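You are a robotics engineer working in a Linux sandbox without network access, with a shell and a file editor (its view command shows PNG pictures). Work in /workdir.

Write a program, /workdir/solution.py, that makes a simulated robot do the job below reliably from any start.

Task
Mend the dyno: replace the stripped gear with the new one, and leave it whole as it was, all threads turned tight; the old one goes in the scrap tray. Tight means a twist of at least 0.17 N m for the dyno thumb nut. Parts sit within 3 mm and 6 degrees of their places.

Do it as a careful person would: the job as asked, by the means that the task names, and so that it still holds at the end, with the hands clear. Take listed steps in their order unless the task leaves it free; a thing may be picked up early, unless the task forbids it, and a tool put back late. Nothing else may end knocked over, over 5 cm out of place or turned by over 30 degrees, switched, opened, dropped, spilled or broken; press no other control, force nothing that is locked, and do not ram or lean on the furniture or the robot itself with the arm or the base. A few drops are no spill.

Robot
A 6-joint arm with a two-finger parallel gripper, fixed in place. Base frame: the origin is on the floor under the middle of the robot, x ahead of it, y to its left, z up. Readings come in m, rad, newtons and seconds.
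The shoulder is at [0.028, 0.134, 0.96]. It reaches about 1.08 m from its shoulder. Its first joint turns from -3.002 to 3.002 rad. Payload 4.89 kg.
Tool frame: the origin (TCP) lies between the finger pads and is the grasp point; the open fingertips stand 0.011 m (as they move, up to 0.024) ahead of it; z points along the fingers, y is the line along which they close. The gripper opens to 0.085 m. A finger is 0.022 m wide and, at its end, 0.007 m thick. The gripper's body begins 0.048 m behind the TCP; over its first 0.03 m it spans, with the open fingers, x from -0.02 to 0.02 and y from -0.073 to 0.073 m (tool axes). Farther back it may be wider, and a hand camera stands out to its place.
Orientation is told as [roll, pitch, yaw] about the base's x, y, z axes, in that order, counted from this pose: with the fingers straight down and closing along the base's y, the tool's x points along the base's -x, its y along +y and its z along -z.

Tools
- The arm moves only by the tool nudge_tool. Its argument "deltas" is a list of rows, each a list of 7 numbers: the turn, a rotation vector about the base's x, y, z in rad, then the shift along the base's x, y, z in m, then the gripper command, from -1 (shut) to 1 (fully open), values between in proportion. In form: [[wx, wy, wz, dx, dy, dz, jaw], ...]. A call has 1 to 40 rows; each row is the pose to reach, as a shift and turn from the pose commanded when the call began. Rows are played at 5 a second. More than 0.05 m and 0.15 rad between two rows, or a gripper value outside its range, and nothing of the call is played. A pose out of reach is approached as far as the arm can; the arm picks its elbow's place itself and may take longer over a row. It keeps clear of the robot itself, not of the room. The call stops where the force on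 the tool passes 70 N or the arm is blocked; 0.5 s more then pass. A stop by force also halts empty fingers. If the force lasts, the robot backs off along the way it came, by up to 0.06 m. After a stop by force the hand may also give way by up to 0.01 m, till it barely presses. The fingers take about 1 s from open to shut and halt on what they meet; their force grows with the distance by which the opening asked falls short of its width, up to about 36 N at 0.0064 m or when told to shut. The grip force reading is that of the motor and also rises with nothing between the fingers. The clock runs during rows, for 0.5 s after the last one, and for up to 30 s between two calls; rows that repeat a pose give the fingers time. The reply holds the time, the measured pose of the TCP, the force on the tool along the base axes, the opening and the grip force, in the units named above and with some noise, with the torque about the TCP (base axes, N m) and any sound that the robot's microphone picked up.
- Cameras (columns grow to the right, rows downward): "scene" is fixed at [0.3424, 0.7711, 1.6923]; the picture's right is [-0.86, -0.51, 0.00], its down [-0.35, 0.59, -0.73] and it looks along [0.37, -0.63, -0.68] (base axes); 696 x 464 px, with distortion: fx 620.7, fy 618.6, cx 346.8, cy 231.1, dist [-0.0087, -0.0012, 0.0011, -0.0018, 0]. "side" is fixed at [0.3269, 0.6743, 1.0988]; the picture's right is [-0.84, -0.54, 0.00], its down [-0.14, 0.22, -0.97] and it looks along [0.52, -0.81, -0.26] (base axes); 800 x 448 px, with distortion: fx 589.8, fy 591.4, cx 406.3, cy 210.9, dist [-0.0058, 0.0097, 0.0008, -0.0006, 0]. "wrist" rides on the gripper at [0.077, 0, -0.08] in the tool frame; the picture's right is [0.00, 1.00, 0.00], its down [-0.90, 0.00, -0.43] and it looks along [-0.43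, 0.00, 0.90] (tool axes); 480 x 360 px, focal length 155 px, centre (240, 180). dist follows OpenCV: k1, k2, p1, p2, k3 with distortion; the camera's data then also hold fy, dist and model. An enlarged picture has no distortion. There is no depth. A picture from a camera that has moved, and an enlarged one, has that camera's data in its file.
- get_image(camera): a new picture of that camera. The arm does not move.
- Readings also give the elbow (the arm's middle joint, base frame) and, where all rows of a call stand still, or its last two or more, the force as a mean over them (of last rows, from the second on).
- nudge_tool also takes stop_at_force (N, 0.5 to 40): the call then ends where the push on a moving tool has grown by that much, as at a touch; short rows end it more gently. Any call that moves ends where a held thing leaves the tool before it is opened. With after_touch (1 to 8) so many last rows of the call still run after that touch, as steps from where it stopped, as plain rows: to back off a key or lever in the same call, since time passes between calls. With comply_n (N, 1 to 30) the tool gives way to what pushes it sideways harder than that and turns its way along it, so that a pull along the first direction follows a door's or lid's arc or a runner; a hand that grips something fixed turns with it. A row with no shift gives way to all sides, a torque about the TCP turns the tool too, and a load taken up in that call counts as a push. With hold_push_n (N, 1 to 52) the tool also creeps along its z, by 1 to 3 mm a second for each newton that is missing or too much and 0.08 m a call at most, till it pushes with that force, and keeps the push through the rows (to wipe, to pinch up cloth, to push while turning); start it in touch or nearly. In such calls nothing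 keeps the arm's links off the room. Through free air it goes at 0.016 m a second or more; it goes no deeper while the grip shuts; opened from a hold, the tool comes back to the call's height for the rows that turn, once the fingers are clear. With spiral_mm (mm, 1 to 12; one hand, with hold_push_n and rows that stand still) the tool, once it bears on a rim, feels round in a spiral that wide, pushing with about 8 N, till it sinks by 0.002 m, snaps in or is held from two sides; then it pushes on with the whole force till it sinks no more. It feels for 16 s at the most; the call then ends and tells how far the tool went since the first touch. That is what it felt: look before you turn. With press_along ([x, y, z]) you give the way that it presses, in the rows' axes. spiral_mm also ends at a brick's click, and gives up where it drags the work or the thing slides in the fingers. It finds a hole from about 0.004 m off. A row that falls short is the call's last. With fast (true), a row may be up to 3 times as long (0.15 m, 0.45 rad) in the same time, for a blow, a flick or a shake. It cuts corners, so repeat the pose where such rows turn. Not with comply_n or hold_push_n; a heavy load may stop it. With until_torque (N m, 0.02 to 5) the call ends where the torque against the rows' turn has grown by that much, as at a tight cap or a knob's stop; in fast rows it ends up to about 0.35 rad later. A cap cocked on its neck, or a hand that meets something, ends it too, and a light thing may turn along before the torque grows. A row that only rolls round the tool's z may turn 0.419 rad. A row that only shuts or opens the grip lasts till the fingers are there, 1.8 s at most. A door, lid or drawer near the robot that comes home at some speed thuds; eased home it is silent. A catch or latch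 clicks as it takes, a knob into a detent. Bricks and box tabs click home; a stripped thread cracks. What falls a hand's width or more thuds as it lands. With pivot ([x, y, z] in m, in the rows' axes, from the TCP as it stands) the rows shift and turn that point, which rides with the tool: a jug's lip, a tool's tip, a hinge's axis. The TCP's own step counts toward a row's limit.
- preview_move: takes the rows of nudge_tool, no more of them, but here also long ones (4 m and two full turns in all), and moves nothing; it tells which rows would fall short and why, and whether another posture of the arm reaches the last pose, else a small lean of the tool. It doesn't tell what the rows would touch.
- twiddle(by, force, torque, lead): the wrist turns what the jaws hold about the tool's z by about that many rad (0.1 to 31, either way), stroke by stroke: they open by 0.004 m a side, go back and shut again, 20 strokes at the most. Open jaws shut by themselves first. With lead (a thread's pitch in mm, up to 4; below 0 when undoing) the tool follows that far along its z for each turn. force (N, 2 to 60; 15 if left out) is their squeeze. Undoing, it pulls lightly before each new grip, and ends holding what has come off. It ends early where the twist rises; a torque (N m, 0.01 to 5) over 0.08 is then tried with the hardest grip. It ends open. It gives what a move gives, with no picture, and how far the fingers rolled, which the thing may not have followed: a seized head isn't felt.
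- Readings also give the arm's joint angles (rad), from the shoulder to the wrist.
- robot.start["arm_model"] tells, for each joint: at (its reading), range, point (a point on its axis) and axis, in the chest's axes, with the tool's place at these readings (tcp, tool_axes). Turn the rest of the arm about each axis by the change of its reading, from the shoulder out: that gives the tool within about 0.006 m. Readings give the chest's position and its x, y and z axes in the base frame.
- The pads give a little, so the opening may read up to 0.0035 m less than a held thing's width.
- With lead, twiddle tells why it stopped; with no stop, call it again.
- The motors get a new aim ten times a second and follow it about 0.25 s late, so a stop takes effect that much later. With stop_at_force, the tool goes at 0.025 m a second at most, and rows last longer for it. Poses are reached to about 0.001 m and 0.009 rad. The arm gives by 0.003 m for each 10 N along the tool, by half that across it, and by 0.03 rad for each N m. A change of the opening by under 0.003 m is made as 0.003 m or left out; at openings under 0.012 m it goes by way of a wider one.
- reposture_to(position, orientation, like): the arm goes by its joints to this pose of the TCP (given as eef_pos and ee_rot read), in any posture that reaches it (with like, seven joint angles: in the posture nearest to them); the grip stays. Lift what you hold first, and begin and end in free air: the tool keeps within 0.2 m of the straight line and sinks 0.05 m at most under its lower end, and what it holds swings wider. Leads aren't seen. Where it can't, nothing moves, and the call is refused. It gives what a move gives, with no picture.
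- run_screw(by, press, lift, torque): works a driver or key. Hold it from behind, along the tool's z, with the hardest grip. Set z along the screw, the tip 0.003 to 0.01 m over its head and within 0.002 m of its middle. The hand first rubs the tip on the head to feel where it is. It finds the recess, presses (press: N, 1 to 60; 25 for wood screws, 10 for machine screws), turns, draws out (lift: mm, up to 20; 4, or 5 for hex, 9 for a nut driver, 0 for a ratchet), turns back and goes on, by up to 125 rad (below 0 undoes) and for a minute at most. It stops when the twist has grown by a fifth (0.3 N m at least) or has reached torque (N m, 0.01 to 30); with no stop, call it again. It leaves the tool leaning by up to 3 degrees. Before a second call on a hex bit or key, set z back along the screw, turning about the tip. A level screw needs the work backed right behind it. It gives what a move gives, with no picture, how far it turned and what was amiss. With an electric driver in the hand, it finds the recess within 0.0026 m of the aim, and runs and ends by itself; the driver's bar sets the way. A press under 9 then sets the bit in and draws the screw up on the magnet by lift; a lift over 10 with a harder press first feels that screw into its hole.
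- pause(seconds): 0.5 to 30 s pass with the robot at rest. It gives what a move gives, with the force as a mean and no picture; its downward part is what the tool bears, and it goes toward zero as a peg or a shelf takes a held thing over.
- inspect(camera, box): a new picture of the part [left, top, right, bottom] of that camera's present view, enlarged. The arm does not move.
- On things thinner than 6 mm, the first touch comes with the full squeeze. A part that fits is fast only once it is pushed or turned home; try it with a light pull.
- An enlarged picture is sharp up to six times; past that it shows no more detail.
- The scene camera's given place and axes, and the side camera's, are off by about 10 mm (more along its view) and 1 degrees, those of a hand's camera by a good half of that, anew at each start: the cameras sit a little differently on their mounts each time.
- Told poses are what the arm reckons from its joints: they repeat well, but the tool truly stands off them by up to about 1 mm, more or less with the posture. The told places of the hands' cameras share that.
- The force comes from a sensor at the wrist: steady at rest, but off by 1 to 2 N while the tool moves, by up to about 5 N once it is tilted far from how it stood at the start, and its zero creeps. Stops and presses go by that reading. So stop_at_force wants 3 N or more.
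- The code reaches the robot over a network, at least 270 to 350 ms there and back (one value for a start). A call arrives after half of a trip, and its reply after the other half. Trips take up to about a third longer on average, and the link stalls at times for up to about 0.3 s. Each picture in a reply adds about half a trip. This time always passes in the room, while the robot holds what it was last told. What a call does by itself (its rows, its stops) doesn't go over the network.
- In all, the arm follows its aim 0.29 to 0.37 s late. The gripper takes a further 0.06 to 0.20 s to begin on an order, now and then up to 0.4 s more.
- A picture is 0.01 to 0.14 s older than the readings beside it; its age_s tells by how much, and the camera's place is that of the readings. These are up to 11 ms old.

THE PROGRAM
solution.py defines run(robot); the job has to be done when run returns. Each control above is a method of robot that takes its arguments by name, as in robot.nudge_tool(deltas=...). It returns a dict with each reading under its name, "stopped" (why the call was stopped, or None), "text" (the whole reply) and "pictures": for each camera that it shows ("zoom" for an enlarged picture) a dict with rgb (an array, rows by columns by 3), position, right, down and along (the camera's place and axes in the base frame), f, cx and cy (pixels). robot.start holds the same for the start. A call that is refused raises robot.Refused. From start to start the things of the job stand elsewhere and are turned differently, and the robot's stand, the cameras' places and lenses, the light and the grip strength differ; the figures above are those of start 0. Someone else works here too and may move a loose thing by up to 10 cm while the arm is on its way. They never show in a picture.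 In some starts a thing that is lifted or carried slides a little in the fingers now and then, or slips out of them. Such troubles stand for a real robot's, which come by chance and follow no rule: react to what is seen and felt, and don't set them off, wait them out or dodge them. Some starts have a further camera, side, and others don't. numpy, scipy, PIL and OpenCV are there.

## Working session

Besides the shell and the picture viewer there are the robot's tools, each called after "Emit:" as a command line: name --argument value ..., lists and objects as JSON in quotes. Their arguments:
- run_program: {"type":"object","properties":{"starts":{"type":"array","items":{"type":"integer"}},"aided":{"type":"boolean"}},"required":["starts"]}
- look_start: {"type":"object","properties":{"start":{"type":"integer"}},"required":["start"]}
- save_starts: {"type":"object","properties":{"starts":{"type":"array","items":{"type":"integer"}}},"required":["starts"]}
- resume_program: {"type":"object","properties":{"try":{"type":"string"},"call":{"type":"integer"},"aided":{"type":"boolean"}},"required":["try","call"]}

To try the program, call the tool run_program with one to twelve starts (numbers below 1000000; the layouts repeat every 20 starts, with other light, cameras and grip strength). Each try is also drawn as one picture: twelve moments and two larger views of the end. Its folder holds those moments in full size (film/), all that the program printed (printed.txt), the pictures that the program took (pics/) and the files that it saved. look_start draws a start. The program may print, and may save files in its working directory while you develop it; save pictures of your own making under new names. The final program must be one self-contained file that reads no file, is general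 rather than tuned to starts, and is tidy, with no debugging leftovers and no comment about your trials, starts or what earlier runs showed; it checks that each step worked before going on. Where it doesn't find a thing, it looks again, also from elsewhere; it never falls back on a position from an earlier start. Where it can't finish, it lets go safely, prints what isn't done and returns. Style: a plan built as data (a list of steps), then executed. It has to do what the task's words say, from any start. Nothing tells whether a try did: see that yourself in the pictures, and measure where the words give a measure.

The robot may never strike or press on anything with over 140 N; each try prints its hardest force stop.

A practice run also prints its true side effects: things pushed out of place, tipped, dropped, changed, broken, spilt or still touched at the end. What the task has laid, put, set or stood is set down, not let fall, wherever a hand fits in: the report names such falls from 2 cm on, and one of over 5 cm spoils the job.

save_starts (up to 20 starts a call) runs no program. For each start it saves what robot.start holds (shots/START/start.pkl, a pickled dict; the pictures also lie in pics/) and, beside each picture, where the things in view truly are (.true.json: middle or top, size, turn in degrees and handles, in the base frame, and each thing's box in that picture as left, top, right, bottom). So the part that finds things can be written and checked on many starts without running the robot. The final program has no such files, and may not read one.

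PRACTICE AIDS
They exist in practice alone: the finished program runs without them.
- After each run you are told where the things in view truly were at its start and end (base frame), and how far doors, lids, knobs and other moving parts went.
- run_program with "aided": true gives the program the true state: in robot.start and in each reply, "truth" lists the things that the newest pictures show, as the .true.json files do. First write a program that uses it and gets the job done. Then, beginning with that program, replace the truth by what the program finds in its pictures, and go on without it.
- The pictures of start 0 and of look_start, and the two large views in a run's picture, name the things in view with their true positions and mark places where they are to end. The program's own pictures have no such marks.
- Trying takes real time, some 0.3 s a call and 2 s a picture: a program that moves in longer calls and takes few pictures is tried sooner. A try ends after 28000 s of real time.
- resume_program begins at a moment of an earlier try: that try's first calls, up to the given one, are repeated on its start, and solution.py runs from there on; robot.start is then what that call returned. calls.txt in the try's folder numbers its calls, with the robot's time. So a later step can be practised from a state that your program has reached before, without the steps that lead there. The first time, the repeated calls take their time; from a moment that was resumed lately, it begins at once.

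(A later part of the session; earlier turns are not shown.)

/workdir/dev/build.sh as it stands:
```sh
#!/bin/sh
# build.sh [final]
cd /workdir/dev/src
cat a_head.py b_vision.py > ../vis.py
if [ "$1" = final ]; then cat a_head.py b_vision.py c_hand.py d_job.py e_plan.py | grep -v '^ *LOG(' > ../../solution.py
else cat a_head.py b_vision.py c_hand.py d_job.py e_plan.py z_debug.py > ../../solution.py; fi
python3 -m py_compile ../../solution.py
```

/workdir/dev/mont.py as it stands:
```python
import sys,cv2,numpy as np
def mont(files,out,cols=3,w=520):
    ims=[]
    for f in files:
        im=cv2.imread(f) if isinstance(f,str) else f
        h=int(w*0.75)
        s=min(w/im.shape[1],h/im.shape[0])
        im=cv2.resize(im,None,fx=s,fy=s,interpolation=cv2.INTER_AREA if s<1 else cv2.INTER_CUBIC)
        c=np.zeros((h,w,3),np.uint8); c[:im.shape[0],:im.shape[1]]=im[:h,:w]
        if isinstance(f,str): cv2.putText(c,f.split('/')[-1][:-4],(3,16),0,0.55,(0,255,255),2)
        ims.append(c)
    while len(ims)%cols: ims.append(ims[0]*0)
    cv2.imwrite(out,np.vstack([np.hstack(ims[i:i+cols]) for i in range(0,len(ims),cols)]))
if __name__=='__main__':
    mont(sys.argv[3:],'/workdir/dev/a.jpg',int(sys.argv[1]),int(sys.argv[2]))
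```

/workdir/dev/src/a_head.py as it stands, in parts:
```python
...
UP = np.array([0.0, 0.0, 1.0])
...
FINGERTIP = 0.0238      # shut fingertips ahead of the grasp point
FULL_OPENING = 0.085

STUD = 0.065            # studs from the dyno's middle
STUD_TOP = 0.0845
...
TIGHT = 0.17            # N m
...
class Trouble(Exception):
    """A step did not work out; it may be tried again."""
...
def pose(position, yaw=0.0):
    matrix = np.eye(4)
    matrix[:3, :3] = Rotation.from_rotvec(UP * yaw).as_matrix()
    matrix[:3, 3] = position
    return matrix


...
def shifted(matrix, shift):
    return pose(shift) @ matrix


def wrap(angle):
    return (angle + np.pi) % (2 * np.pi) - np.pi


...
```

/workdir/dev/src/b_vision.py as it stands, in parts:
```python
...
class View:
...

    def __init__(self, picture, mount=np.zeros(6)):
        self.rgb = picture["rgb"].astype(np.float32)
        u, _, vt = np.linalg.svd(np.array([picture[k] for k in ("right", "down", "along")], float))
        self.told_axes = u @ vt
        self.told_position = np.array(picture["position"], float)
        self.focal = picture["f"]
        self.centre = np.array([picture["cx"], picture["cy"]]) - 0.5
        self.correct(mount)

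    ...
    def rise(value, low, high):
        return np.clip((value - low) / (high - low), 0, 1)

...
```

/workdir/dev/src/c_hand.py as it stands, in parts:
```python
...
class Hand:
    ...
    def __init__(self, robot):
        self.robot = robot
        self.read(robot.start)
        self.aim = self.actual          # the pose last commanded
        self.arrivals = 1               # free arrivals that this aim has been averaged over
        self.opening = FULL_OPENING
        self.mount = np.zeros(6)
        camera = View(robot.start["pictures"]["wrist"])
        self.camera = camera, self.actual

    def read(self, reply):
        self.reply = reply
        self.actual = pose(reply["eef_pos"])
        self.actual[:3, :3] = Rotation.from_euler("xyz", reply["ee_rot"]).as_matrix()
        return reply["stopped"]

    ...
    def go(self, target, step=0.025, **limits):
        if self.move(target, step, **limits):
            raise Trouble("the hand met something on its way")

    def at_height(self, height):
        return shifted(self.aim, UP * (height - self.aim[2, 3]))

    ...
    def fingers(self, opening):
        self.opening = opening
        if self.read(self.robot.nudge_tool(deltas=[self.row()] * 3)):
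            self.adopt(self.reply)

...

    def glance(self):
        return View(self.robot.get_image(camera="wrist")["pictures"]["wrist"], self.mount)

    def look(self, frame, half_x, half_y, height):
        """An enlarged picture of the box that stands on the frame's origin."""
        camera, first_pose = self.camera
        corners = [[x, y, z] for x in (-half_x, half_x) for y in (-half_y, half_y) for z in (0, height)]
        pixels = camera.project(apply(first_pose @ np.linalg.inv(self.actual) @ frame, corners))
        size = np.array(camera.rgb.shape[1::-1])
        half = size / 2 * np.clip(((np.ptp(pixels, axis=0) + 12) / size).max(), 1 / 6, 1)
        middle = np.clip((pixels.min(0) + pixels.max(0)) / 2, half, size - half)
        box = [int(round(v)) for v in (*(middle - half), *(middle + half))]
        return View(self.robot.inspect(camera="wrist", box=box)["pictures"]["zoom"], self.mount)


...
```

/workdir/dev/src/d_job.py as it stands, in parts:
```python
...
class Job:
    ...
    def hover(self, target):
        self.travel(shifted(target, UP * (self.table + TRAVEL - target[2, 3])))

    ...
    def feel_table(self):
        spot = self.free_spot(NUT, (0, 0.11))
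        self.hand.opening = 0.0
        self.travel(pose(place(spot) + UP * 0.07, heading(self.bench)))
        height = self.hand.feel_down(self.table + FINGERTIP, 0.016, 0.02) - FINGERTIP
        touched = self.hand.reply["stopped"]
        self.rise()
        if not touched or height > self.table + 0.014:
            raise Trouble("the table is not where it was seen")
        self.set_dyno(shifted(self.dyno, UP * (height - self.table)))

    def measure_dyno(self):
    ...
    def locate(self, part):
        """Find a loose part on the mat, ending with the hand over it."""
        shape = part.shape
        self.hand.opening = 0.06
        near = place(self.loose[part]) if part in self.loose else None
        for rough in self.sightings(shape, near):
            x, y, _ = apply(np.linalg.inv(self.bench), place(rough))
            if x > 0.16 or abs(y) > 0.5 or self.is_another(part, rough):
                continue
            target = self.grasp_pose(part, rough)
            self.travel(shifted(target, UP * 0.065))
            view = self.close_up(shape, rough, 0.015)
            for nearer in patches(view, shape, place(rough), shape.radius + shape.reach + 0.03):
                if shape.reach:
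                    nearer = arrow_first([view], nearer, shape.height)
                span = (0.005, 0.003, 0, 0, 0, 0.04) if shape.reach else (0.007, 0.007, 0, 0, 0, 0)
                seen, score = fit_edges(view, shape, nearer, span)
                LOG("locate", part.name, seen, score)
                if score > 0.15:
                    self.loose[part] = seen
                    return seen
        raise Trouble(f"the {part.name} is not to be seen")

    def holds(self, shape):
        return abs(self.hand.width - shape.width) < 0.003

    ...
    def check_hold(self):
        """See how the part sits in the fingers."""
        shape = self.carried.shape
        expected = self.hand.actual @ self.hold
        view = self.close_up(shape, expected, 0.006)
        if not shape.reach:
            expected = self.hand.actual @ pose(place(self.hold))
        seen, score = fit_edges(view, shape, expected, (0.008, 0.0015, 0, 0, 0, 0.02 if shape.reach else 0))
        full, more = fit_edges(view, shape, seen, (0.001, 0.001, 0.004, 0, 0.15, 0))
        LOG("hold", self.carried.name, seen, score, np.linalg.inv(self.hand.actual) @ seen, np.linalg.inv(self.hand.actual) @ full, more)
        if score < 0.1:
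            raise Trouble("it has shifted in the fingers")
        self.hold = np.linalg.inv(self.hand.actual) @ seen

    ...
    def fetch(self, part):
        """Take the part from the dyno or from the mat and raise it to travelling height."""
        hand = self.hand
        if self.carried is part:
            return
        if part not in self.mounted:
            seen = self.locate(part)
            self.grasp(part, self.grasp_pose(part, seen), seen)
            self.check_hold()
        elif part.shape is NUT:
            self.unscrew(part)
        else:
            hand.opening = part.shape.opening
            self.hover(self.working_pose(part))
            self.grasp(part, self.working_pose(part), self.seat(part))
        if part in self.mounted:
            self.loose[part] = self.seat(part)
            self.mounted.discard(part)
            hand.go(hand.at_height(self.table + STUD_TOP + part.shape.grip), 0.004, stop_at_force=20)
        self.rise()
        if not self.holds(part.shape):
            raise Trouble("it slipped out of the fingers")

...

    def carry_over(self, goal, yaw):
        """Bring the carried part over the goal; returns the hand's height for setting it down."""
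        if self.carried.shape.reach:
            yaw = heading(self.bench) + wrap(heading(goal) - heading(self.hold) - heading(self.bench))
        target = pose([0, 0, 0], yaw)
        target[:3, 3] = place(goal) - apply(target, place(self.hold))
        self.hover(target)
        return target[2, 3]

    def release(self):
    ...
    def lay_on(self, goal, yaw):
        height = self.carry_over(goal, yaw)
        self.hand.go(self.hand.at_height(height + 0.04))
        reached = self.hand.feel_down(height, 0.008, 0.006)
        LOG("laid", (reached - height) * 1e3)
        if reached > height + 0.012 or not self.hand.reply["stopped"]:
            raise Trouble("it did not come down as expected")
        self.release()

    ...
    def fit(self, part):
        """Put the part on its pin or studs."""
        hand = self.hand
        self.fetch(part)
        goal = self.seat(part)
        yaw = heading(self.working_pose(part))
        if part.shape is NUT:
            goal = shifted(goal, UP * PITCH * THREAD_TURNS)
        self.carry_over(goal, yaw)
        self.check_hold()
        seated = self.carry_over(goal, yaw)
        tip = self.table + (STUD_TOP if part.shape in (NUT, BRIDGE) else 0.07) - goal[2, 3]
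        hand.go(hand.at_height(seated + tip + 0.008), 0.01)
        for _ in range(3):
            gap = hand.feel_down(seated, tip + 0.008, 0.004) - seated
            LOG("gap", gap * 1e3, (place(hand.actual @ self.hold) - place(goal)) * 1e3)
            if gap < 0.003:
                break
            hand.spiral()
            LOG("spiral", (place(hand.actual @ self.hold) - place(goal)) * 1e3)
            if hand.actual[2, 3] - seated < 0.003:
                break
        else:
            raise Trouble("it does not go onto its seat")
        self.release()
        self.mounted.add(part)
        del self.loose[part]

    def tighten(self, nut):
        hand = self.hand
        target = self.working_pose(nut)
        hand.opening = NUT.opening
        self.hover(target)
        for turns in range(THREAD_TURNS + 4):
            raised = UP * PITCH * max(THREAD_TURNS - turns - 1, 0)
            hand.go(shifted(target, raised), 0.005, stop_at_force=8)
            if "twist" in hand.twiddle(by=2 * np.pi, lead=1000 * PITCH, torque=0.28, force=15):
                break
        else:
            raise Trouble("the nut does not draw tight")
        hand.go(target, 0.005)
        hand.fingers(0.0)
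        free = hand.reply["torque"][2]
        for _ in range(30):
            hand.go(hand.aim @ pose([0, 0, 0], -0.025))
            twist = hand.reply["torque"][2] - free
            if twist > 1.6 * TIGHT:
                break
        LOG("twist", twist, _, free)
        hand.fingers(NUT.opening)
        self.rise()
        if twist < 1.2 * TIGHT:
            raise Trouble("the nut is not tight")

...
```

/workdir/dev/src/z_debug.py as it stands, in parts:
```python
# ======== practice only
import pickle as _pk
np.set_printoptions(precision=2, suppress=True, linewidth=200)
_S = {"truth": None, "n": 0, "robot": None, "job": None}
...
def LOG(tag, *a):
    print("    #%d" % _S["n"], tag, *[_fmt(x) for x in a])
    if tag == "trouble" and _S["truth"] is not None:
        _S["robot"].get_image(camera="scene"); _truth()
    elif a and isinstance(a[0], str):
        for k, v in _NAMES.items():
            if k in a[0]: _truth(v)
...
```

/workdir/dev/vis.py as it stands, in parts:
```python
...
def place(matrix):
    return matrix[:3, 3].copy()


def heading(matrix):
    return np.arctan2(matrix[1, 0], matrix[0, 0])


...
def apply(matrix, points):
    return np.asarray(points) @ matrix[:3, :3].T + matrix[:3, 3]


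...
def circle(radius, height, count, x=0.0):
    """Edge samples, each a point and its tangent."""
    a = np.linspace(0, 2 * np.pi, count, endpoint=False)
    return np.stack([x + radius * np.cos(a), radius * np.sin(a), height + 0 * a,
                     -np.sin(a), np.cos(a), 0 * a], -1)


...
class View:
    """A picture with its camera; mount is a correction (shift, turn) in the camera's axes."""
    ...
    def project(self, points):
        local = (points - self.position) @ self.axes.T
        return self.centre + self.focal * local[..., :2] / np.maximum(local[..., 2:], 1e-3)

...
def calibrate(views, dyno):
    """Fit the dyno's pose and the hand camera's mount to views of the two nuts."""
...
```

```bash
cd /workdir; python3 - <<'E'
s=open('dev/src/z_debug.py').read()
s=s.replace("import pickle as _pk\n","import pickle as _pk, builtins as _b\n_F = open('dbg.txt', 'w')\ndef print(*a):\n    t = ' '.join(str(x) for x in a); _F.write(t + '\\n'); _F.flush()\n    if not t.startswith(' ') and not t.endswith(': done'): _b.print(t)\n")
open('dev/src/z_debug.py','w').write(s)
E
dev/build.sh; grep -v "T dyno thumb" runs/015_start0/printed.txt | head -42 | cut -c1-200; sed -n '153,172p;202,211p;244,275p' runs/015_start0/log.txt | cut -c1-220
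```

```text
find the dyno: done
feel the table's height: done
measure the dyno: done
    #45 laid -0.200
take off the first nut: done
    #69 laid 0.300
take off the second nut: done
    #82 laid -0.402
take off the bridge: done
    #95 laid 0.201
take off the flywheel: done
    #111 tray <829.9 -210.7 740.0|0.000 0.000 -1.302>
    #115 laid 0.299
put the stripped gear in the scrap tray: done
    #122 locate new gear <726.2 253.4 740.0|0.000 0.000 -0.983> 0.278
        T new gear [0.727, 0.253, 0.749] 157.0 0 [0.74, 0.759]
    #126 hold new gear <726.1 253.1 740.0|0.004 0.000 0.002> 0.278 <-0.3 -0.4 -33.2|0.000 0.000 -0.000> <-0.1 -0.4 -33.5|0.000 0.005 -0.000> 0.280
        T new gear [0.727, 0.253, 0.75] 157.0 0 [0.74, 0.759]
    #129 hold new gear <813.4 110.3 841.3|0.000 0.000 1.567> 0.284 <1.3 0.8 -33.2|0.000 0.000 -0.000> <0.9 0.8 -32.9|0.000 0.011 -0.000> 0.287
        T new gear [0.814, 0.11, 0.851] -113.0 0 [0.841, 0.861]
    #132 gap 0.100 [-0.1   0.34  0.1 ]
fit the new gear: done
    #139 locate flywheel <754.0 343.9 740.0|0.000 0.000 1.571> 0.731
        T brass flywheel [0.755, 0.344, 0.749] 180.0 0 [0.74, 0.759]
    #143 hold flywheel <753.6 343.9 740.0|0.002 0.003 -0.002> 0.736 <-0.3 0.1 -31.7|0.000 0.000 -0.000> <0.0 0.1 -31.9|0.000 -0.006 -0.000> 0.737
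        T brass flywheel [0.755, 0.344, 0.75] 180.0 0 [0.74, 0.759]
    #146 hold flywheel <813.9 75.7 843.1|0.000 -0.002 1.565> 0.743 <0.4 1.0 -31.7|0.000 0.000 0.000> <0.2 1.0 -31.4|-0.000 -0.003 0.000> 0.752
        T brass flywheel [0.815, 0.076, 0.853] -90.0 0 [0.843, 0.862]
    #150 gap 26.100 [-0.3  -0.61 26.1 ]
    #151 spiral [-0.35 -0.88 -0.01]
fit the flywheel: done
    #158 locate bearing bridge <713.9 87.3 740.0|0.000 0.000 1.566> 0.309
        T bearing bridge [0.714, 0.095, 0.744] -90.0 0 [0.74, 0.748]
    #162 hold bearing bridge <713.2 94.8 740.0|0.000 0.000 1.567> 0.786 <7.6 1.0 -24.2|0.003 0.000 -0.002> <8.0 1.0 -24.6|0.003 -0.000 -0.002> 0.790
        T bearing bridge [0.714, 0.095, 0.744] -90.0 0 [0.74, 0.748]
    #165 hold bearing bridge <814.9 94.2 850.6|-0.002 -0.000 1.568> 0.748 <6.6 0.5 -24.2|0.003 0.000 -0.001> <7.0 0.5 -24.6|0.003 0.001 -0.001> 0.756
        T bearing bridge [0.816, 0.095, 0.855] -90.0 0 [0.851, 0.859]
    #169 gap 21.002 [ 0.14 -0.53 21.  ]
    #170 spiral [ 0.92 -1.91  0.29]
fit the bridge: done
    #177 locate thumb nut at the arrow's tip <789.7 270.6 740.0|0.000 0.000 0.000> 0.677
    #181 hold thumb nut at the arrow's tip <789.8 270.6 740.0|0.006 0.003 -0.000> 0.666 <0.2 0.1 -25.9|0.000 0.000 0.000> <0.1 0.1 -25.6|0.000 -0.009 0.000> 0.669
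153 nudge_tool 4x[ 0.    0.    0.    0.    0.   60.3   0.53]  -> p[0.8146, 0.0738, 0.8749] r[-0.009, -0.003, 1.574] F[-0.1, -0.3, -0.9] T[0.04, -0.03, 0.0] w0.0656 ff0  
154 nudge_tool 15x[   0.      0.01   -1.57 -100.3    21.15    0.1     0.41]  -> p[0.7145, 0.0952, 0.8752] r[0.007, 0.0, -0.002] F[-0.4, -0.6, -0.7] T[0.1, -0.08, 0.01] w0.0608 ff0  
155 get_image {'camera': 'wrist'}
156 nudge_tool 15x[-0.   -0.    1.57 -0.85  0.63 -0.1   0.41]  -> p[0.7135, 0.0955, 0.8749] r[0.003, -0.002, 1.567] F[-0.3, -0.4, -0.2] T[0.06, -0.04, 0.01] w0.0608 ff0  
157 nudge_tool 3x[ -0.    -0.    -0.     0.     0.   -45.2    0.41]  -> p[0.7139, 0.0956, 0.8299] r[0.005, -0.002, 1.567] F[-0.7, -0.4, 0.2] T[0.07, -0.1, 0.03] w0.0608 ff0  
158 inspect {'camera': 'wrist', 'box': [129, 80, 349, 245]}
159 nudge_tool 3x[ -0.    -0.    -0.     0.19  -8.38 -35.03  -0.06]  -> p[0.7141, 0.0872, 0.7946] r[-0.003, 0.0, 1.569] F[-0.5, -0.4, -0.3] T[0.08, -0.09, 0.02] w0.0397 ff0  
160 nudge_tool 11x[  0.     0.    -0.    -0.06   0.02 -29.95  -0.06] {'stop_at_force': 6} -> p[0.7141, 0.0872, 0.7641] r[-0.003, 0.0, 1.569] F[-0.4, -0.3, 0.1] T[0.06, -0.08, 0.02] w0.0397 ff0  
161 nudge_tool 3x[ 0.  0.  0.  0.  0.  0. -1.]  -> p[0.7141, 0.0872, 0.7642] r[-0.003, 0.0, 1.569] F[-0.8, -0.2, 0.6] T[-0.06, -0.07, -0.01] w0.0240 ff36  
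162 inspect {'camera': 'wrist', 'box': [105, 87, 376, 290]}
163 nudge_tool 6x[  0.    0.    0.    0.    0.  110.2  -1. ]  -> p[0.7137, 0.0874, 0.8749] r[-0.003, 0.0, 1.569] F[-0.4, -0.6, -1.5] T[0.1, -0.05, 0.0] w0.0240 ff36  
164 nudge_tool 6x[ -0.     0.     0.01 101.42   0.12   0.02  -1.  ]  -> p[0.8152, 0.0876, 0.8748] r[-0.005, 0.0, 1.569] F[-0.5, -0.2, -1.3] T[0.02, -0.06, 0.01] w0.0240 ff36  
165 inspect {'camera': 'wrist', 'box': [114, 102, 370, 294]}
166 nudge_tool 2x[ 0.    0.   -0.   -0.48  0.96  0.05 -1.  ]  -> p[0.8148, 0.0883, 0.8745] r[-0.003, 0.0, 1.569] F[-0.8, -0.4, -1.0] T[0.06, -0.13, 0.01] w0.0240 ff36  
167 nudge_tool 3x[  0.    0.    0.    0.    0.  -18.3  -1. ]  -> p[0.8149, 0.088, 0.8565] r[-0.005, 0.0, 1.569] F[-0.4, -0.3, -0.6] T[0.05, -0.08, 0.03] w0.0240 ff35  
168 nudge_tool 2x[ 0.  0.  0.  0.  0.  0. -1.] {'stop_at_force': 6} -> p[0.8149, 0.088, 0.8566] r[-0.003, 0.0, 1.569] F[-0.5, -0.2, -0.5] T[0.01, -0.08, 0.02] w0.0240 ff36  
169 nudge_tool 35x[  0.    0.    0.    0.    0.  -33.5  -1. ] {'stop_at_force': 4} -> p[0.8148, 0.0879, 0.8482] r[-0.003, 0.0, 1.569] F[-0.5, -0.1, -1.2] T[0.03, -0.07, 0.02] w0.0240 ff36 stopped in row 12: the force on 
170 nudge_tool 3x[ 0.  0.  0.  0.  0.  0. -1.] {'hold_push_n': 8, 'spiral_mm': 4} -> p[0.8158, 0.0866, 0.8275] r[0.005, 0.003, 1.574] F[-1.9, -1.2, -0.3] T[0.14, -0.1, -0.06] w0.0240 ff36 stopped in row 3: it sank and be
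171 nudge_tool 3x[ 0.    0.    0.    0.    0.    0.   -0.06]  -> p[0.8158, 0.0867, 0.8275] r[0.005, 0.003, 1.574] F[-0.5, -0.1, -0.5] T[0.01, -0.08, 0.01] w0.0403 ff0  
172 nudge_tool 3x[ 0.    0.    0.    0.    0.   47.5  -0.06]  -> p[0.8156, 0.0867, 0.8748] r[0.005, 0.003, 1.574] F[-0.8, -0.6, -0.7] T[0.09, -0.12, 0.01] w0.0403 ff0  
202 nudge_tool 2x[-0.01 -0.   -0.   -0.63  0.05 -0.2  -0.1 ] {'stop_at_force': 8} -> p[0.8148, 0.1601, 0.8367] r[0.002, 0.0, 0.0] F[-0.4, -1.0, -0.4] T[0.16, -0.06, 0.01] w0.0381 ff0  
203 twiddle  {'by': 6.283185307179586, 'lead': 1.0, 'torque': 0.28, 'force': 15} -> p[0.8149, 0.1599, 0.8359] r[0.007, 0.005, 0.005] F[-0.5, -1.0, -0.1] T[0.16, -0.09, 0.01] w0.0381 ff0  fingers rolled: 6.283
204 nudge_tool 2x[-0.01 -0.01 -0.01 -0.63  0.15  0.6  -0.1 ] {'stop_at_force': 8} -> p[0.8141, 0.1595, 0.8369] r[-0.002, 0.0, 0.005] F[-0.2, -1.0, 0.0] T[0.16, -0.05, 0.01] w0.0381 ff0  
205 twiddle  {'by': 6.283185307179586, 'lead': 1.0, 'torque': 0.28, 'force': 15} -> p[0.8141, 0.1604, 0.8366] r[-0.002, 0.0, -0.361] F[-0.4, -1.4, -0.2] T[0.21, -0.09, 0.01] w0.0381 ff0 the twist at the wrist rose to the
206 nudge_tool 5x[ 0.   -0.    0.36  0.17 -0.35 -0.1  -0.1 ]  -> p[0.8141, 0.1604, 0.8366] r[-0.002, 0.0, -0.004] F[-0.3, -1.2, 0.0] T[0.18, -0.05, 0.0] w0.0381 ff0  
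207 nudge_tool 3x[ 0.  0.  0.  0.  0.  0. -1.]  -> p[0.8141, 0.1601, 0.8366] r[-0.002, 0.0, -0.004] F[-1.3, -2.1, 0.5] T[0.37, -0.14, -0.01] w0.0256 ff36  
208 nudge_tool 2x[-0.    0.   -0.02  0.    0.    0.   -1.  ]  -> p[0.8141, 0.1602, 0.8366] r[-0.004, 0.0, -0.014] F[-1.7, -2.6, 1.0] T[0.43, -0.1, 0.15] w0.0256 ff36  
209 nudge_tool 2x[-0.    0.   -0.02  0.    0.    0.   -1.  ]  -> p[0.8141, 0.1602, 0.8366] r[-0.002, 0.0, -0.042] F[-1.7, -1.9, 0.9] T[0.47, -0.16, 0.18] w0.0256 ff36  
210 nudge_tool 2x[-0.    0.   -0.02  0.    0.    0.   -1.  ]  -> p[0.8141, 0.1602, 0.8365] r[-0.002, 0.0, -0.065] F[-0.2, 0.2, -0.1] T[0.16, -0.15, 0.33] w0.0256 ff36  
211 nudge_tool 3x[ 0.    0.    0.    0.    0.    0.   -0.06]  -> p[0.8141, 0.1602, 0.8365] r[-0.002, 0.0, -0.075] F[-0.7, -1.2, -0.3] T[0.19, -0.12, 0.01] w0.0403 ff0  
244 nudge_tool 2x[-0.01  0.    0.   -0.74  0.15  0.3  -0.1 ] {'stop_at_force': 8} -> p[0.8137, 0.0303, 0.8367] r[-0.005, -0.001, 0.004] F[-0.7, -0.8, 0.1] T[0.14, -0.13, 0.03] w0.0381 ff0  
245 twiddle  {'by': 6.283185307179586, 'lead': 1.0, 'torque': 0.28, 'force': 15} -> p[0.8138, 0.0306, 0.8368] r[-0.003, -0.002, -0.372] F[-0.5, -0.8, 0.0] T[0.13, -0.09, 0.03] w0.0381 ff0 the twist at the wrist rose to t
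246 nudge_tool 5x[ 0.    0.    0.37  0.46 -0.55 -0.3  -0.1 ]  -> p[0.8142, 0.0296, 0.8367] r[-0.004, -0.002, 0.002] F[-0.7, -0.7, 0.1] T[0.11, -0.12, 0.02] w0.0381 ff0  
247 nudge_tool 3x[ 0.  0.  0.  0.  0.  0. -1.]  -> p[0.8142, 0.03, 0.8368] r[0.0, -0.002, 0.004] F[0.1, 1.5, -0.1] T[-0.15, -0.09, 0.13] w0.0256 ff36  
248 nudge_tool 2x[ 0.    0.   -0.02  0.    0.    0.   -1.  ]  -> p[0.8142, 0.03, 0.8367] r[0.0, -0.002, -0.016] F[-2.1, -0.8, 0.9] T[0.4, -0.19, 0.14] w0.0256 ff36  
249 nudge_tool 2x[ 0.    0.   -0.02  0.    0.    0.   -1.  ]  -> p[0.8142, 0.03, 0.8367] r[0.0, -0.002, -0.038] F[-1.0, -2.0, 0.2] T[0.03, -0.07, 0.24] w0.0256 ff35  
250 nudge_tool 2x[ 0.    0.   -0.02  0.    0.    0.   -1.  ]  -> p[0.8142, 0.03, 0.8366] r[0.0, 0.0, -0.067] F[-1.1, 0.0, 0.3] T[0.31, -0.23, 0.25] w0.0256 ff36  
251 nudge_tool 2x[ 0.    0.   -0.02  0.    0.    0.   -1.  ]  -> p[0.8142, 0.03, 0.8366] r[0.0, 0.0, -0.089] F[-0.7, 0.4, 0.4] T[0.0, -0.2, 0.34] w0.0256 ff36  
252 nudge_tool 2x[ 0.    0.   -0.03  0.    0.    0.   -1.  ]  -> p[0.8142, 0.0301, 0.8365] r[0.0, -0.002, -0.115] F[-1.1, 0.5, 0.3] T[0.16, -0.25, 0.35] w0.0256 ff36  
253 nudge_tool 2x[ 0.    0.   -0.03  0.    0.    0.   -1.  ]  -> p[0.8142, 0.0301, 0.8365] r[0.0, 0.0, -0.138] F[-1.3, -0.2, 0.1] T[0.27, -0.22, 0.35] w0.0256 ff36  
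254 nudge_tool 2x[ 0.    0.   -0.02  0.    0.    0.   -1.  ]  -> p[0.8142, 0.0301, 0.8364] r[0.0, -0.002, -0.16] F[-2.2, -2.0, 0.7] T[0.25, -0.19, 0.29] w0.0256 ff36  
255 nudge_tool 2x[ 0.    0.   -0.02  0.    0.    0.   -1.  ]  -> p[0.8142, 0.0301, 0.8363] r[0.0, -0.001, -0.192] F[-0.3, -0.5, 0.2] T[-0.07, -0.19, 0.32] w0.0256 ff36  
256 nudge_tool 2x[ 0.    0.   -0.02  0.    0.    0.   -1.  ]  -> p[0.8142, 0.0301, 0.8363] r[0.0, -0.002, -0.215] F[-1.4, -1.0, 0.4] T[0.46, -0.23, 0.22] w0.0256 ff36  
257 nudge_tool 2x[ 0.    0.   -0.03  0.    0.    0.   -1.  ]  -> p[0.8142, 0.0301, 0.8362] r[0.002, 0.0, -0.239] F[-2.0, -2.2, 0.5] T[0.26, -0.21, 0.27] w0.0256 ff36  
258 nudge_tool 2x[ 0.    0.   -0.03  0.    0.    0.   -1.  ]  -> p[0.8142, 0.0301, 0.8362] r[0.002, 0.0, -0.264] F[-1.4, -1.7, 0.6] T[0.3, -0.16, 0.21] w0.0256 ff36  
259 nudge_tool 2x[ 0.    0.   -0.02  0.    0.    0.   -1.  ]  -> p[0.8143, 0.0302, 0.8362] r[0.002, 0.0, -0.29] F[-0.6, -0.1, 0.2] T[-0.05, -0.15, 0.29] w0.0256 ff36  
260 nudge_tool 2x[ 0.    0.   -0.03  0.    0.    0.   -1.  ]  -> p[0.8143, 0.0302, 0.8362] r[0.002, 0.0, -0.314] F[-0.3, 0.5, 0.2] T[0.15, -0.14, 0.28] w0.0256 ff35  
261 nudge_tool 2x[ 0.    0.   -0.03  0.    0.    0.   -1.  ]  -> p[0.8143, 0.0302, 0.8361] r[0.004, 0.0, -0.338] F[-0.4, -0.1, 0.0] T[-0.09, -0.09, 0.19] w0.0256 ff35  
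262 nudge_tool 2x[ 0.    0.   -0.03  0.    0.    0.   -1.  ]  -> p[0.8143, 0.0303, 0.8361] r[0.004, 0.0, -0.368] F[-0.5, 0.6, 0.1] T[-0.06, -0.16, 0.19] w0.0256 ff36  
263 nudge_tool 2x[ 0.    0.   -0.03  0.    0.    0.   -1.  ]  -> p[0.8144, 0.0303, 0.836] r[0.005, 0.0, -0.393] F[-0.4, -0.1, -0.1] T[0.2, -0.23, 0.23] w0.0256 ff36  
264 nudge_tool 2x[ 0.    0.   -0.03  0.    0.    0.   -1.  ]  -> p[0.8146, 0.0302, 0.8359] r[0.0, 0.005, -0.417] F[-0.2, -0.2, -0.1] T[0.05, -0.19, 0.19] w0.0253 ff35  
265 nudge_tool 2x[ 0.    0.   -0.03  0.    0.    0.   -1.  ]  -> p[0.8145, 0.0303, 0.8359] r[0.002, 0.007, -0.449] F[-2.4, -1.3, -0.1] T[0.44, -0.22, -0.08] w0.0253 ff36  
266 nudge_tool 2x[ 0.    0.   -0.03  0.    0.    0.   -1.  ]  -> p[0.8146, 0.0303, 0.8358] r[0.0, 0.002, -0.466] F[-0.6, -0.4, -4.3] T[0.0, -0.22, 0.18] w0.0253 ff36  
267 nudge_tool 2x[ 0.    0.   -0.03  0.    0.    0.   -1.  ]  -> p[0.8147, 0.0302, 0.8359] r[0.002, 0.004, -0.49] F[-0.7, -1.2, -3.8] T[0.16, -0.25, 0.19] w0.0253 ff36  
268 nudge_tool 2x[ 0.    0.   -0.03  0.    0.    0.   -1.  ]  -> p[0.8148, 0.0301, 0.8359] r[0.004, 0.004, -0.513] F[-0.6, -1.3, -3.6] T[-0.13, -0.04, 0.19] w0.0250 ff36  
269 nudge_tool 2x[ 0.    0.   -0.03  0.    0.    0.   -1.  ]  -> p[0.8149, 0.0298, 0.8359] r[0.003, 0.004, -0.534] F[-0.6, -1.6, -3.9] T[0.15, -0.08, 0.22] w0.0250 ff35  
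270 nudge_tool 2x[ 0.    0.   -0.03  0.    0.    0.   -1.  ]  -> p[0.8149, 0.0298, 0.8359] r[0.004, 0.003, -0.564] F[-1.8, -1.5, -2.7] T[0.04, -0.04, 0.3] w0.0250 ff36  
271 nudge_tool 2x[ 0.    0.   -0.02  0.    0.    0.   -1.  ]  -> p[0.8148, 0.0298, 0.8359] r[0.004, 0.004, -0.585] F[-0.5, -0.9, -3.9] T[-0.07, -0.05, 0.37] w0.0250 ff36  
272 nudge_tool 2x[ 0.    0.   -0.02  0.    0.    0.   -1.  ]  -> p[0.8148, 0.0298, 0.8359] r[0.001, 0.003, -0.612] F[-1.0, -0.9, -3.7] T[0.03, -0.07, 0.41] w0.0253 ff36  
273 nudge_tool 3x[ 0.    0.    0.    0.    0.    0.   -0.06]  -> p[0.8149, 0.0302, 0.835] r[0.0, -0.001, -0.623] F[-1.0, -0.6, -0.1] T[0.11, -0.18, 0.01] w0.0400 ff0  
274 nudge_tool 3x[ 0.    0.    0.    0.    0.   38.5  -0.06]  -> p[0.8143, 0.0302, 0.8746] r[0.002, 0.0, -0.623] F[-1.0, -0.6, -0.9] T[0.11, -0.17, 0.01] w0.0400 ff0  
275 nudge_tool 9x[  -0.      0.      0.62 -120.04   64.87  145.4     1.  ]  -> p[0.6942, 0.0951, 1.0201] r[-0.007, 0.003, -0.003] F[-0.8, -0.9, -0.5] T[0.14, -0.15, 0.01] w0.0851 ff0  
```

View /workdir/runs/015_start0/film.png

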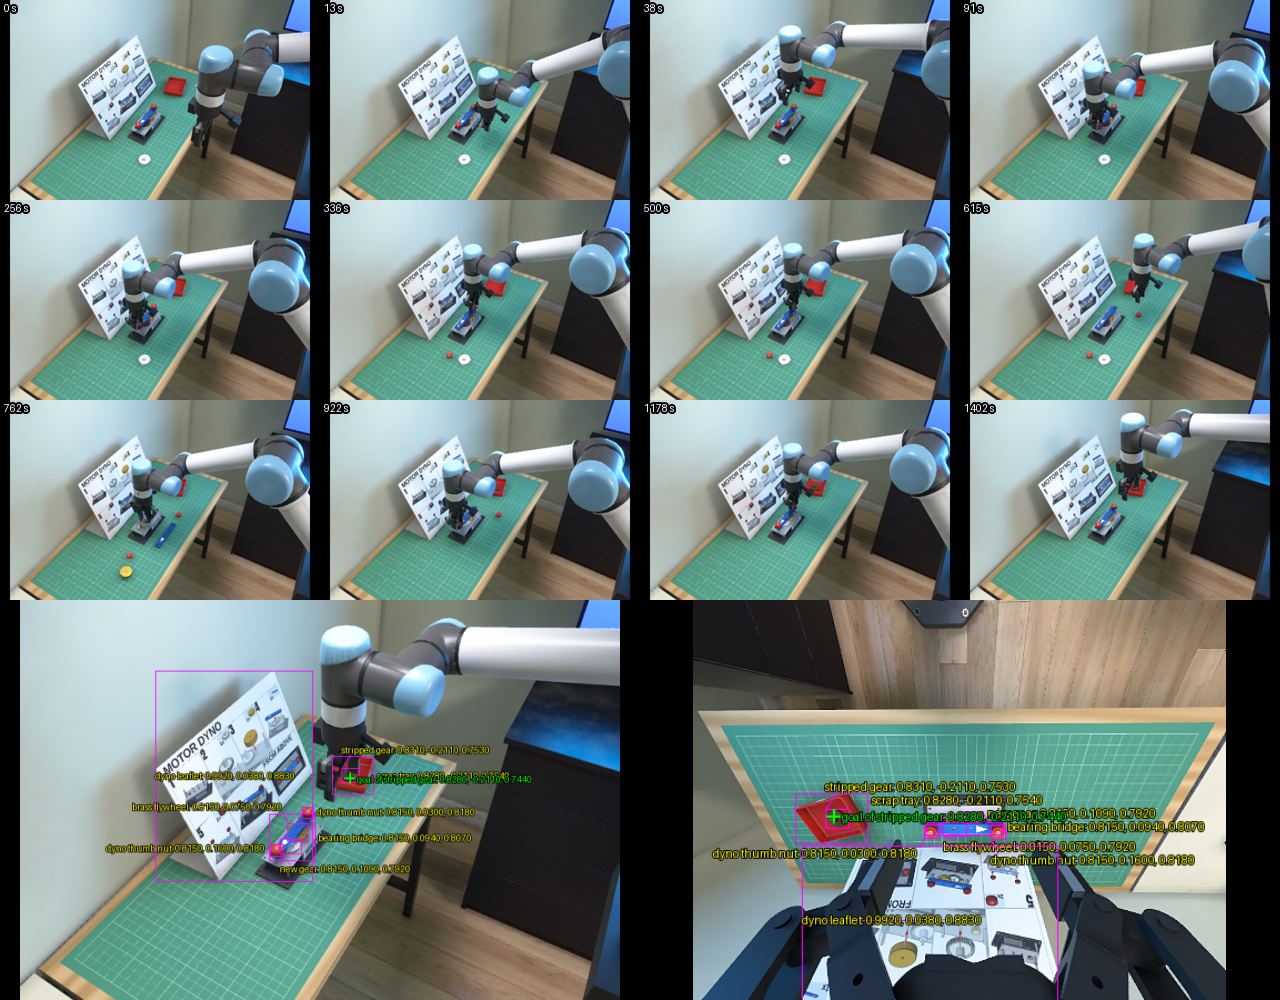

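```bash
cd /workdir; cat > dev/lib.py <<'E'
import sys,pickle,glob,json,time,os
sys.path.insert(0,'/workdir/dev')
from vis import *
from mont import mont
np.set_printoptions(precision=2,suppress=True,linewidth=170)
def load(f):
    p=json.load(open(f[:-4]+'.json')); p['rgb']=cv2.imread(f)[:,:,::-1]; return p
def pic(run,n):
    d=glob.glob('/workdir/runs/%s*'%run)[0]
    st=pickle.load(open(d+'/states.pkl','rb'))[n]
    f=glob.glob(d+'/pics/%03d_*.png'%n)[0]
    return View(load(f),st['mount']),st
def fmt(x): return "<%.1f %.1f %.1f|%.3f %.3f %.3f>" % (*(x[:3, 3] * 1e3), *Rotation.from_matrix(x[:3, :3]).as_euler("xyz"))
def draw(v,shape=None,P=None):
    im=v.rgb.astype(np.uint8)[:,:,::-1].copy()
    if shape is not None:
        for u in v.project(apply(P,shape.edges[:,:3])): cv2.circle(im,tuple(int(round(c*8)) for c in u),8,(255,0,255),-1,cv2.LINE_AA,3)
    return im
E
ls runs/015_start0/pics | grep png | tr '\n' ' '; python3 - <<'E'
import sys; sys.path.insert(0,'/workdir/dev')
from lib import *
S=pickle.load(open('/workdir/runs/015_start0/states.pkl','rb'))
for n in list(S)[1:]:
    v,st=pic('015',n); A=st['actual']
    c=apply(np.linalg.inv(A),v.told_position)
    d=v.told_position-apply(A,[-0.077,0,0.08])
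    print(n,'yaw %.2f'%heading(A),'hand',c*1e3,'base diff',d*1e3,(v.told_axes@A[:3,:3])[2]*1e3)
E
```

```text
000_scene.png 000_side.png 000_wrist.png 001_scene.png 002_wrist.png 006_zoom.png 007_wrist.png 016_zoom.png 019_zoom.png 022_zoom.png 024_zoom.png 027_zoom.png 030_zoom.png 055_wrist.png 087_wrist.png 101_wrist.png 115_wrist.png 123_wrist.png 126_wrist.png 134_wrist.png 136_wrist.png 145_wrist.png 148_zoom.png 152_zoom.png 155_zoom.png 163_wrist.png 166_zoom.png 170_zoom.png 173_zoom.png 183_wrist.png 186_zoom.png 190_zoom.png 193_zoom.png 203_wrist.png 206_zoom.png 210_zoom.png 213_zoom.png 247_wrist.png 250_zoom.png 254_zoom.png 257_zoom.png 2 yaw 0.00 hand [-77.7  -0.4  79.5] base diff [-0.7 -0.4 -0.5] [ 430.46    0.87 -902.61]Traceback (most recent call last):
  File "<stdin>", line 5, in <module>
  File "/workdir/dev/lib.py", line 11, in pic
    f=glob.glob(d+'/pics/%03d_*.png'%n)[0]
      ~~~~~~~~~~~~~~~~~~~~~~~~~~~~~~~~~^^^
IndexError: list index out of range
```

```bash
cd /workdir; python3 - <<'E'
s=open('dev/lib.py').read()
s=s.replace("""    st=pickle.load(open(d+'/states.pkl','rb'))[n]
    f=glob.glob(d+'/pics/%03d_*.png'%n)[0]
""","""    S=pickle.load(open(d+'/states.pkl','rb')); st=S[n]
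    f=[q for q in sorted(glob.glob(d+'/pics/*.png'),key=lambda q:int(os.path.basename(q).split('_')[0])) if '/000_' not in q][list(S).index(n)]
""")
open('dev/lib.py','w').write(s)
E
head -8 runs/015_start0/calls.txt | cut -c1-150; python3 - <<'E'
import sys; sys.path.insert(0,'/workdir/dev')
from lib import *
S=pickle.load(open('/workdir/runs/015_start0/states.pkl','rb'))
for n in list(S)[1:]:
    v,st=pic('015',n); A=st['actual']
    c=apply(np.linalg.inv(A),v.told_position)
    d=v.told_position-apply(A,[-0.077,0,0.08])
    print(n,'yaw %.2f'%heading(A),place(A),'hand',c*1e3,'base diff',d*1e3,(v.told_axes@A[:3,:3])[2]*1e3)
E
```

```text
1 0.2 s get_image
2 0.8 s get_image
3 2.8 s nudge_tool
4 6.7 s nudge_tool
5 7.1 s inspect
6 7.8 s get_image
7 11.1 s nudge_tool
8 12.9 s nudge_tool
2 yaw 0.00 [0.5  0.24 1.04] hand [-77.7  -0.4  79.5] base diff [-0.7 -0.4 -0.5] [ 430.46    0.87 -902.61]
5 yaw 0.00 [0.76 0.09 1.07] hand [-77.76   0.    79.24] base diff [-0.76  0.   -0.75] [ 431.94    1.12 -901.9 ]
6 yaw 0.00 [0.76 0.09 1.07] hand [-77.86   0.1   79.34] base diff [-0.86  0.1  -0.65] [ 432.02    1.22 -901.86]
13 yaw -0.01 [0.81 0.1  0.89] hand [-77.64  -0.24  79.37] base diff [-0.64 -0.24 -0.63] [ 431.14    0.7  -902.28]
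15 yaw 0.78 [0.8  0.14 0.93] hand [-77.71   0.21  79.2 ] base diff [-0.66 -0.35 -0.8 ] [ 431.5    -0.6  -902.11]
17 yaw 1.56 [0.82 0.16 0.91] hand [-77.11   0.69  79.2 ] base diff [-0.69 -0.1  -0.8 ] [ 432.76   -0.75 -901.51]
19 yaw 0.00 [0.78 0.1  0.96] hand [-77.65  -0.34  79.45] base diff [-0.64 -0.34 -0.56] [ 430.52    0.75 -902.58]
21 yaw -0.79 [0.8  0.06 0.93] hand [-77.26  -0.57  79.43] base diff [-0.58 -0.22 -0.57] [ 429.67    1.87 -902.98]
23 yaw -1.57 [0.82 0.04 0.91] hand [-76.7   -0.85  79.4 ] base diff [-0.85 -0.3  -0.6 ] [ 428.39    0.58 -903.59]
41 yaw 2.62 [0.81 0.16 0.88] hand [-76.39   0.59  79.15] base diff [-0.82 -0.21 -0.85] [ 431.81   -2.59 -901.96]
65 yaw 2.45 [0.82 0.03 0.88] hand [-76.56   0.38  79.75] base diff [-0.58 -0.01 -0.25] [ 430.77   -1.55 -902.46]
78 yaw 1.56 [0.81 0.1  0.87] hand [-77.42   0.65  79.19] base diff [-0.66 -0.42 -0.81] [ 433.02   -1.11 -901.39]
91 yaw 1.56 [0.81 0.08 0.88] hand [-77.25   0.53  79.36] base diff [-0.53 -0.24 -0.65] [ 431.04    0.23 -902.33]
99 yaw 0.00 [0.73 0.09 1.  ] hand [-77.6    0.07  79.2 ] base diff [-0.6   0.07 -0.8 ] [ 430.83    0.29 -902.43]
101 yaw 0.00 [ 0.85 -0.21  0.92] hand [-77.9    0.17  79.5 ] base diff [-0.9   0.17 -0.5 ] [ 430.75    0.41 -902.47]
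109 yaw -0.00 [ 0.83 -0.21  0.88] hand [-77.56  -0.1   79.35] base diff [-0.56 -0.1  -0.65] [ 431.29    1.1  -902.21]
111 yaw 0.00 [ 0.85 -0.21  0.92] hand [-77.66  -0.25  79.15] base diff [-0.66 -0.25 -0.85] [ 431.5     0.6  -902.11]
119 yaw 0.00 [0.73 0.09 1.  ] hand [-77.6   -0.29  79.5 ] base diff [-0.6  -0.29 -0.5 ] [ 430.69    1.3  -902.5 ]
122 yaw 0.00 [0.73 0.25 0.84] hand [-77.9   -0.19  79.5 ] base diff [-0.9  -0.19 -0.5 ] [ 431.01    1.44 -902.35]
126 yaw 0.00 [0.73 0.25 0.77] hand [-77.8   -0.43  79.5 ] base diff [-0.8  -0.43 -0.5 ] [ 430.83    0.03 -902.43]
129 yaw 1.57 [0.81 0.11 0.87] hand [-76.8    0.81  80.  ] base diff [-0.81  0.2   0.  ] [ 431.63   -0.68 -902.05]
136 yaw 0.00 [0.75 0.34 0.88] hand [-77.4   -0.93  79.7 ] base diff [-0.4  -0.93 -0.3 ] [ 430.49    2.36 -902.59]
139 yaw 0.00 [0.76 0.34 0.84] hand [-77.4   -0.23  79.6 ] base diff [-0.4  -0.23 -0.4 ] [ 430.21    2.27 -902.73]
143 yaw -0.00 [0.75 0.34 0.77] hand [-77.54  -0.1   79.27] base diff [-0.54 -0.09 -0.73] [ 430.66    1.18 -902.51]
146 yaw 1.56 [0.81 0.08 0.87] hand [-77.25   1.05  79.55] base diff [-1.05 -0.24 -0.45] [ 431.7    -1.22 -902.02]
155 yaw -0.00 [0.71 0.1  0.88] hand [-77.7  -0.4  79. ] base diff [-0.7  -0.39 -1.  ] [ 430.31    2.04 -902.68]
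158 yaw 1.57 [0.71 0.1  0.83] hand [-77.14   0.7   79.25] base diff [-0.71 -0.14 -0.74] [ 432.4    -1.4  -901.68]
162 yaw 1.57 [0.71 0.09 0.76] hand [-77.     1.12  79.4 ] base diff [-1.12 -0.   -0.6 ] [ 431.79   -1.99 -901.97]
165 yaw 1.57 [0.82 0.09 0.87] hand [-77.8    0.46  79.3 ] base diff [-0.46 -0.8  -0.7 ] [ 431.59    0.15 -902.07]
174 yaw 0.00 [0.79 0.27 0.88] hand [-77.56  -0.46  79.45] base diff [-0.56 -0.46 -0.55] [ 430.61    3.3  -902.53]
177 yaw 0.00 [0.79 0.27 0.83] hand [-77.94  -0.52  79.55] base diff [-0.94 -0.52 -0.45] [ 430.91    2.57 -902.39]
181 yaw -0.00 [0.79 0.27 0.77] hand [-77.34  -0.12  79.37] base diff [-0.34 -0.12 -0.63] [ 430.42    0.17 -902.63]
184 yaw 0.00 [0.81 0.16 0.88] hand [-77.74  -0.14  79.36] base diff [-0.74 -0.15 -0.65] [ 429.98    0.55 -902.84]
214 yaw -0.00 [ 0.72 -0.04  0.87] hand [-77.38  -0.26  79.61] base diff [-0.38 -0.25 -0.39] [ 429.18    1.14 -903.22]
217 yaw -0.00 [ 0.72 -0.04  0.83] hand [-77.6   -0.35  79.61] base diff [-0.6  -0.35 -0.38] [ 430.81    1.69 -902.44]
221 yaw -0.00 [ 0.72 -0.04  0.77] hand [-77.86  -0.26  79.64] base diff [-0.86 -0.25 -0.37] [ 430.41    1.05 -902.63]
224 yaw 0.01 [0.81 0.03 0.88] hand [-77.68  -0.25  79.51] base diff [-0.68 -0.26 -0.49] [ 429.98    1.55 -902.84]
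```

```bash
cd /workdir; cat > dev/v6.py <<'E'
from lib import *
import vis
run=sys.argv[1]
d=glob.glob('runs/%s*'%run)[0]
S=pickle.load(open(d+'/states.pkl','rb')); K=list(S)
ks=K[4:10]
v0,s0=pic(run,K[1])
orig=vis.least_squares
def ls(*a,**k):
    r=orig(*a,**k); ls.rms=np.sqrt(np.mean(r.fun[:-6]**2)); return r
vis.least_squares=ls
for mode in (0,1,2):
    V=[]
    bias=np.mean([pic(run,k)[0].told_position-apply(S[k]['actual'],[-.077,0,.08]) for k in ks],0)
    for k in ks:
        v,st=pic(run,k)
        if mode==1:
            M=st['actual']@np.linalg.inv(s0['actual'])
            v.told_position=apply(M,v0.told_position); v.told_axes=v0.told_axes@M[:3,:3].T
        if mode==2: v.told_position=v.told_position-bias
        V.append(v)
    dy,m=calibrate(V,S[ks[0]]['dyno'])
    print(mode,fmt(dy),m*1e3,'rms %.3f'%ls.rms)
E
python3 dev/v6.py 015
```

```text
0 <814.3 95.1 740.0|0.000 0.000 1.571> [-4.05 -2.53  2.4  -0.85 10.22  3.21] rms 0.150
1 <814.8 94.7 740.0|0.000 0.000 1.565> [-4.11 -1.59  2.88 -2.46 10.88 -2.17] rms 0.138
2 <814.9 95.3 740.0|0.000 0.000 1.570> [-4.02 -2.79  3.02 -0.85 10.39  2.98] rms 0.131
```

```bash
cd /workdir/dev/src; python3 - <<'E'
def sub(f,a,b):
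    s=open(f).read(); assert s.count(a)==1,(f,a,s.count(a)); open(f,'w').write(s.replace(a,b))
sub('b_vision.py','''    def __init__(self, picture, mount=np.zeros(6)):''','''    def __init__(self, picture, mount=np.zeros(6), offset=0.0):''')
sub('b_vision.py','''np.array(picture["position"], float)''','''np.array(picture["position"], float) + offset''')
sub('c_hand.py','''        self.mount = np.zeros(6)
''','''        self.mount = np.zeros(6)
        self.offsets = []               # between the camera's told place and the hand's
''')
sub('c_hand.py','''    def glance(self):
        return View(self.robot.get_image(camera="wrist")["pictures"]["wrist"], self.mount)
''','''    def view(self, picture):
        self.offsets.append(apply(self.actual, CAMERA) - picture["position"])
        return View(picture, self.mount, np.mean(self.offsets, 0))

    def glance(self):
        return self.view(self.robot.get_image(camera="wrist")["pictures"]["wrist"])
''')
sub('c_hand.py','''View(self.robot.inspect(camera="wrist", box=box)["pictures"]["zoom"], self.mount)''','''self.view(self.robot.inspect(camera="wrist", box=box)["pictures"]["zoom"])''')
sub('a_head.py','''FULL_OPENING = 0.085
''','''FULL_OPENING = 0.085
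CAMERA = (-0.077, 0, 0.08)
''')
sub('d_job.py','span = (0.005, 0.003, 0, 0, 0, 0.04)','span = (0.016, 0.002, 0, 0, 0, 0.03)')
sub('d_job.py','''        hand.go(target, 0.005)
        hand.fingers(0.0)
        free = hand.reply["torque"][2]
        for _ in range(30):
            hand.go(hand.aim @ pose([0, 0, 0], -0.025))
            twist = hand.reply["torque"][2] - free
            if twist > 1.6 * TIGHT:
                break
        LOG("twist", twist, _, free)
''','''        hand.go(target, 0.005)
        free = hand.reply["torque"][2]
        hand.fingers(0.0)
        twists, twist = [], 0.0
        while len(twists) < 16 and twist < 1.6 * TIGHT:
            hand.go(hand.aim @ pose([0, 0, 0], -0.02))
            twists.append(hand.reply["torque"][2] - free)
            if len(twists) >= 3:
                twist = max(twist, np.median(twists[-3:]))
        LOG("twist", twist, np.array(twists), turns)
''')
sub('d_job.py','torque=0.28','torque=0.3')
sub('d_job.py','''    def carry_over(self, goal, yaw):
        """Bring the carried part over the goal; returns the hand's height for setting it down."""
        if self.carried.shape.reach:
            yaw = heading(self.bench) + wrap(heading(goal) - heading(self.hold) - heading(self.bench))
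        target = pose([0, 0, 0], yaw)
        target[:3, 3] = place(goal) - apply(target, place(self.hold))
        self.hover(target)
        return target[2, 3]
''','''    def placing_pose(self, goal, yaw):
        """The hand's pose that brings the carried part to the goal; yaw counts for round parts."""
        if self.carried.shape.reach:
            yaw = heading(goal) - heading(self.hold)
        target = pose([0, 0, 0], yaw)
        target[:3, 3] = place(goal) - apply(target, place(self.hold))
        return target
''')
sub('d_job.py','''        height = self.carry_over(goal, yaw)
''','''        target = self.placing_pose(goal, yaw)
        height = target[2, 3]
        self.hover(target)
''')
sub('d_job.py','''        self.carry_over(goal, yaw)
        self.check_hold()
        seated = self.carry_over(goal, yaw)
''','''        self.hover(self.placing_pose(goal, yaw))
        self.check_hold()
        target = self.placing_pose(goal, yaw)
        seated = target[2, 3]
''')
sub('d_job.py','''        hand.go(hand.at_height(seated + tip + 0.008), 0.01)
''','''        hand.go(shifted(target, UP * (tip + 0.007)), 0.01)
''')
sub('d_job.py','''        self.rise()
        if not self.holds(part.shape):
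            raise Trouble("it slipped out of the fingers")
''','''        self.rise()
        if not self.holds(part.shape):
            raise Trouble("it slipped out of the fingers")
        self.check_hold()
''')
sub('d_job.py','''        self.hand.go(self.hand.at_height(height + 0.04))
''','''        self.check_hold()
        self.hand.go(self.hand.at_height(height + 0.04))
''')
sub('d_job.py','''np.linalg.inv(self.hand.actual) @ seen, np.linalg.inv(self.hand.actual) @ full, more)''','''np.linalg.inv(self.hand.actual) @ full, more)''')
E
../build.sh; cat > /workdir/dev/sum.py <<'E'
import sys,glob,re
for a in sys.argv[1:]:
  for d in sorted(glob.glob('/workdir/runs/%s*'%a)):
    L=open(d+'/dbg.txt').read().split('\n')
    out=[]
    for l in L:
        w=l.split()
        if not w or w[0]=='T' or l.endswith(': done'): continue
        if w[0][0]=='#':
            if w[1]=='hold':
                m=re.findall(r'<(.*?)\|(.*?)> (\S+)',l); p=[float(x) for x in m[1][0].split()]; r=[float(x) for x in m[1][1].split()]
                out.append('%s:%s(%.1f,%.1f,%.1f,%.2f|%.2f)'%(w[0][1:],w[2][:3],*p,r[1],float(m[1][2])))
            elif w[1]=='locate': out.append('%s:loc %s'%(w[0][1:],w[-1][:4]))
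            elif w[1]=='gap': out.append('gap%.0f'%float(w[2]))
            elif w[1]=='laid': out.append('laid%.1f'%float(w[2]))
            elif w[1]=='twist': out.append('twist %s/%s'%(w[2],w[-1]))
            elif w[1] in('tray','trouble'): pass
            else: out.append(w[1])
        else: out.append('\n  !! '+l+'\n')
    print(d.split('/')[-1],' '.join(out))
E
```

```text
(no output)
```

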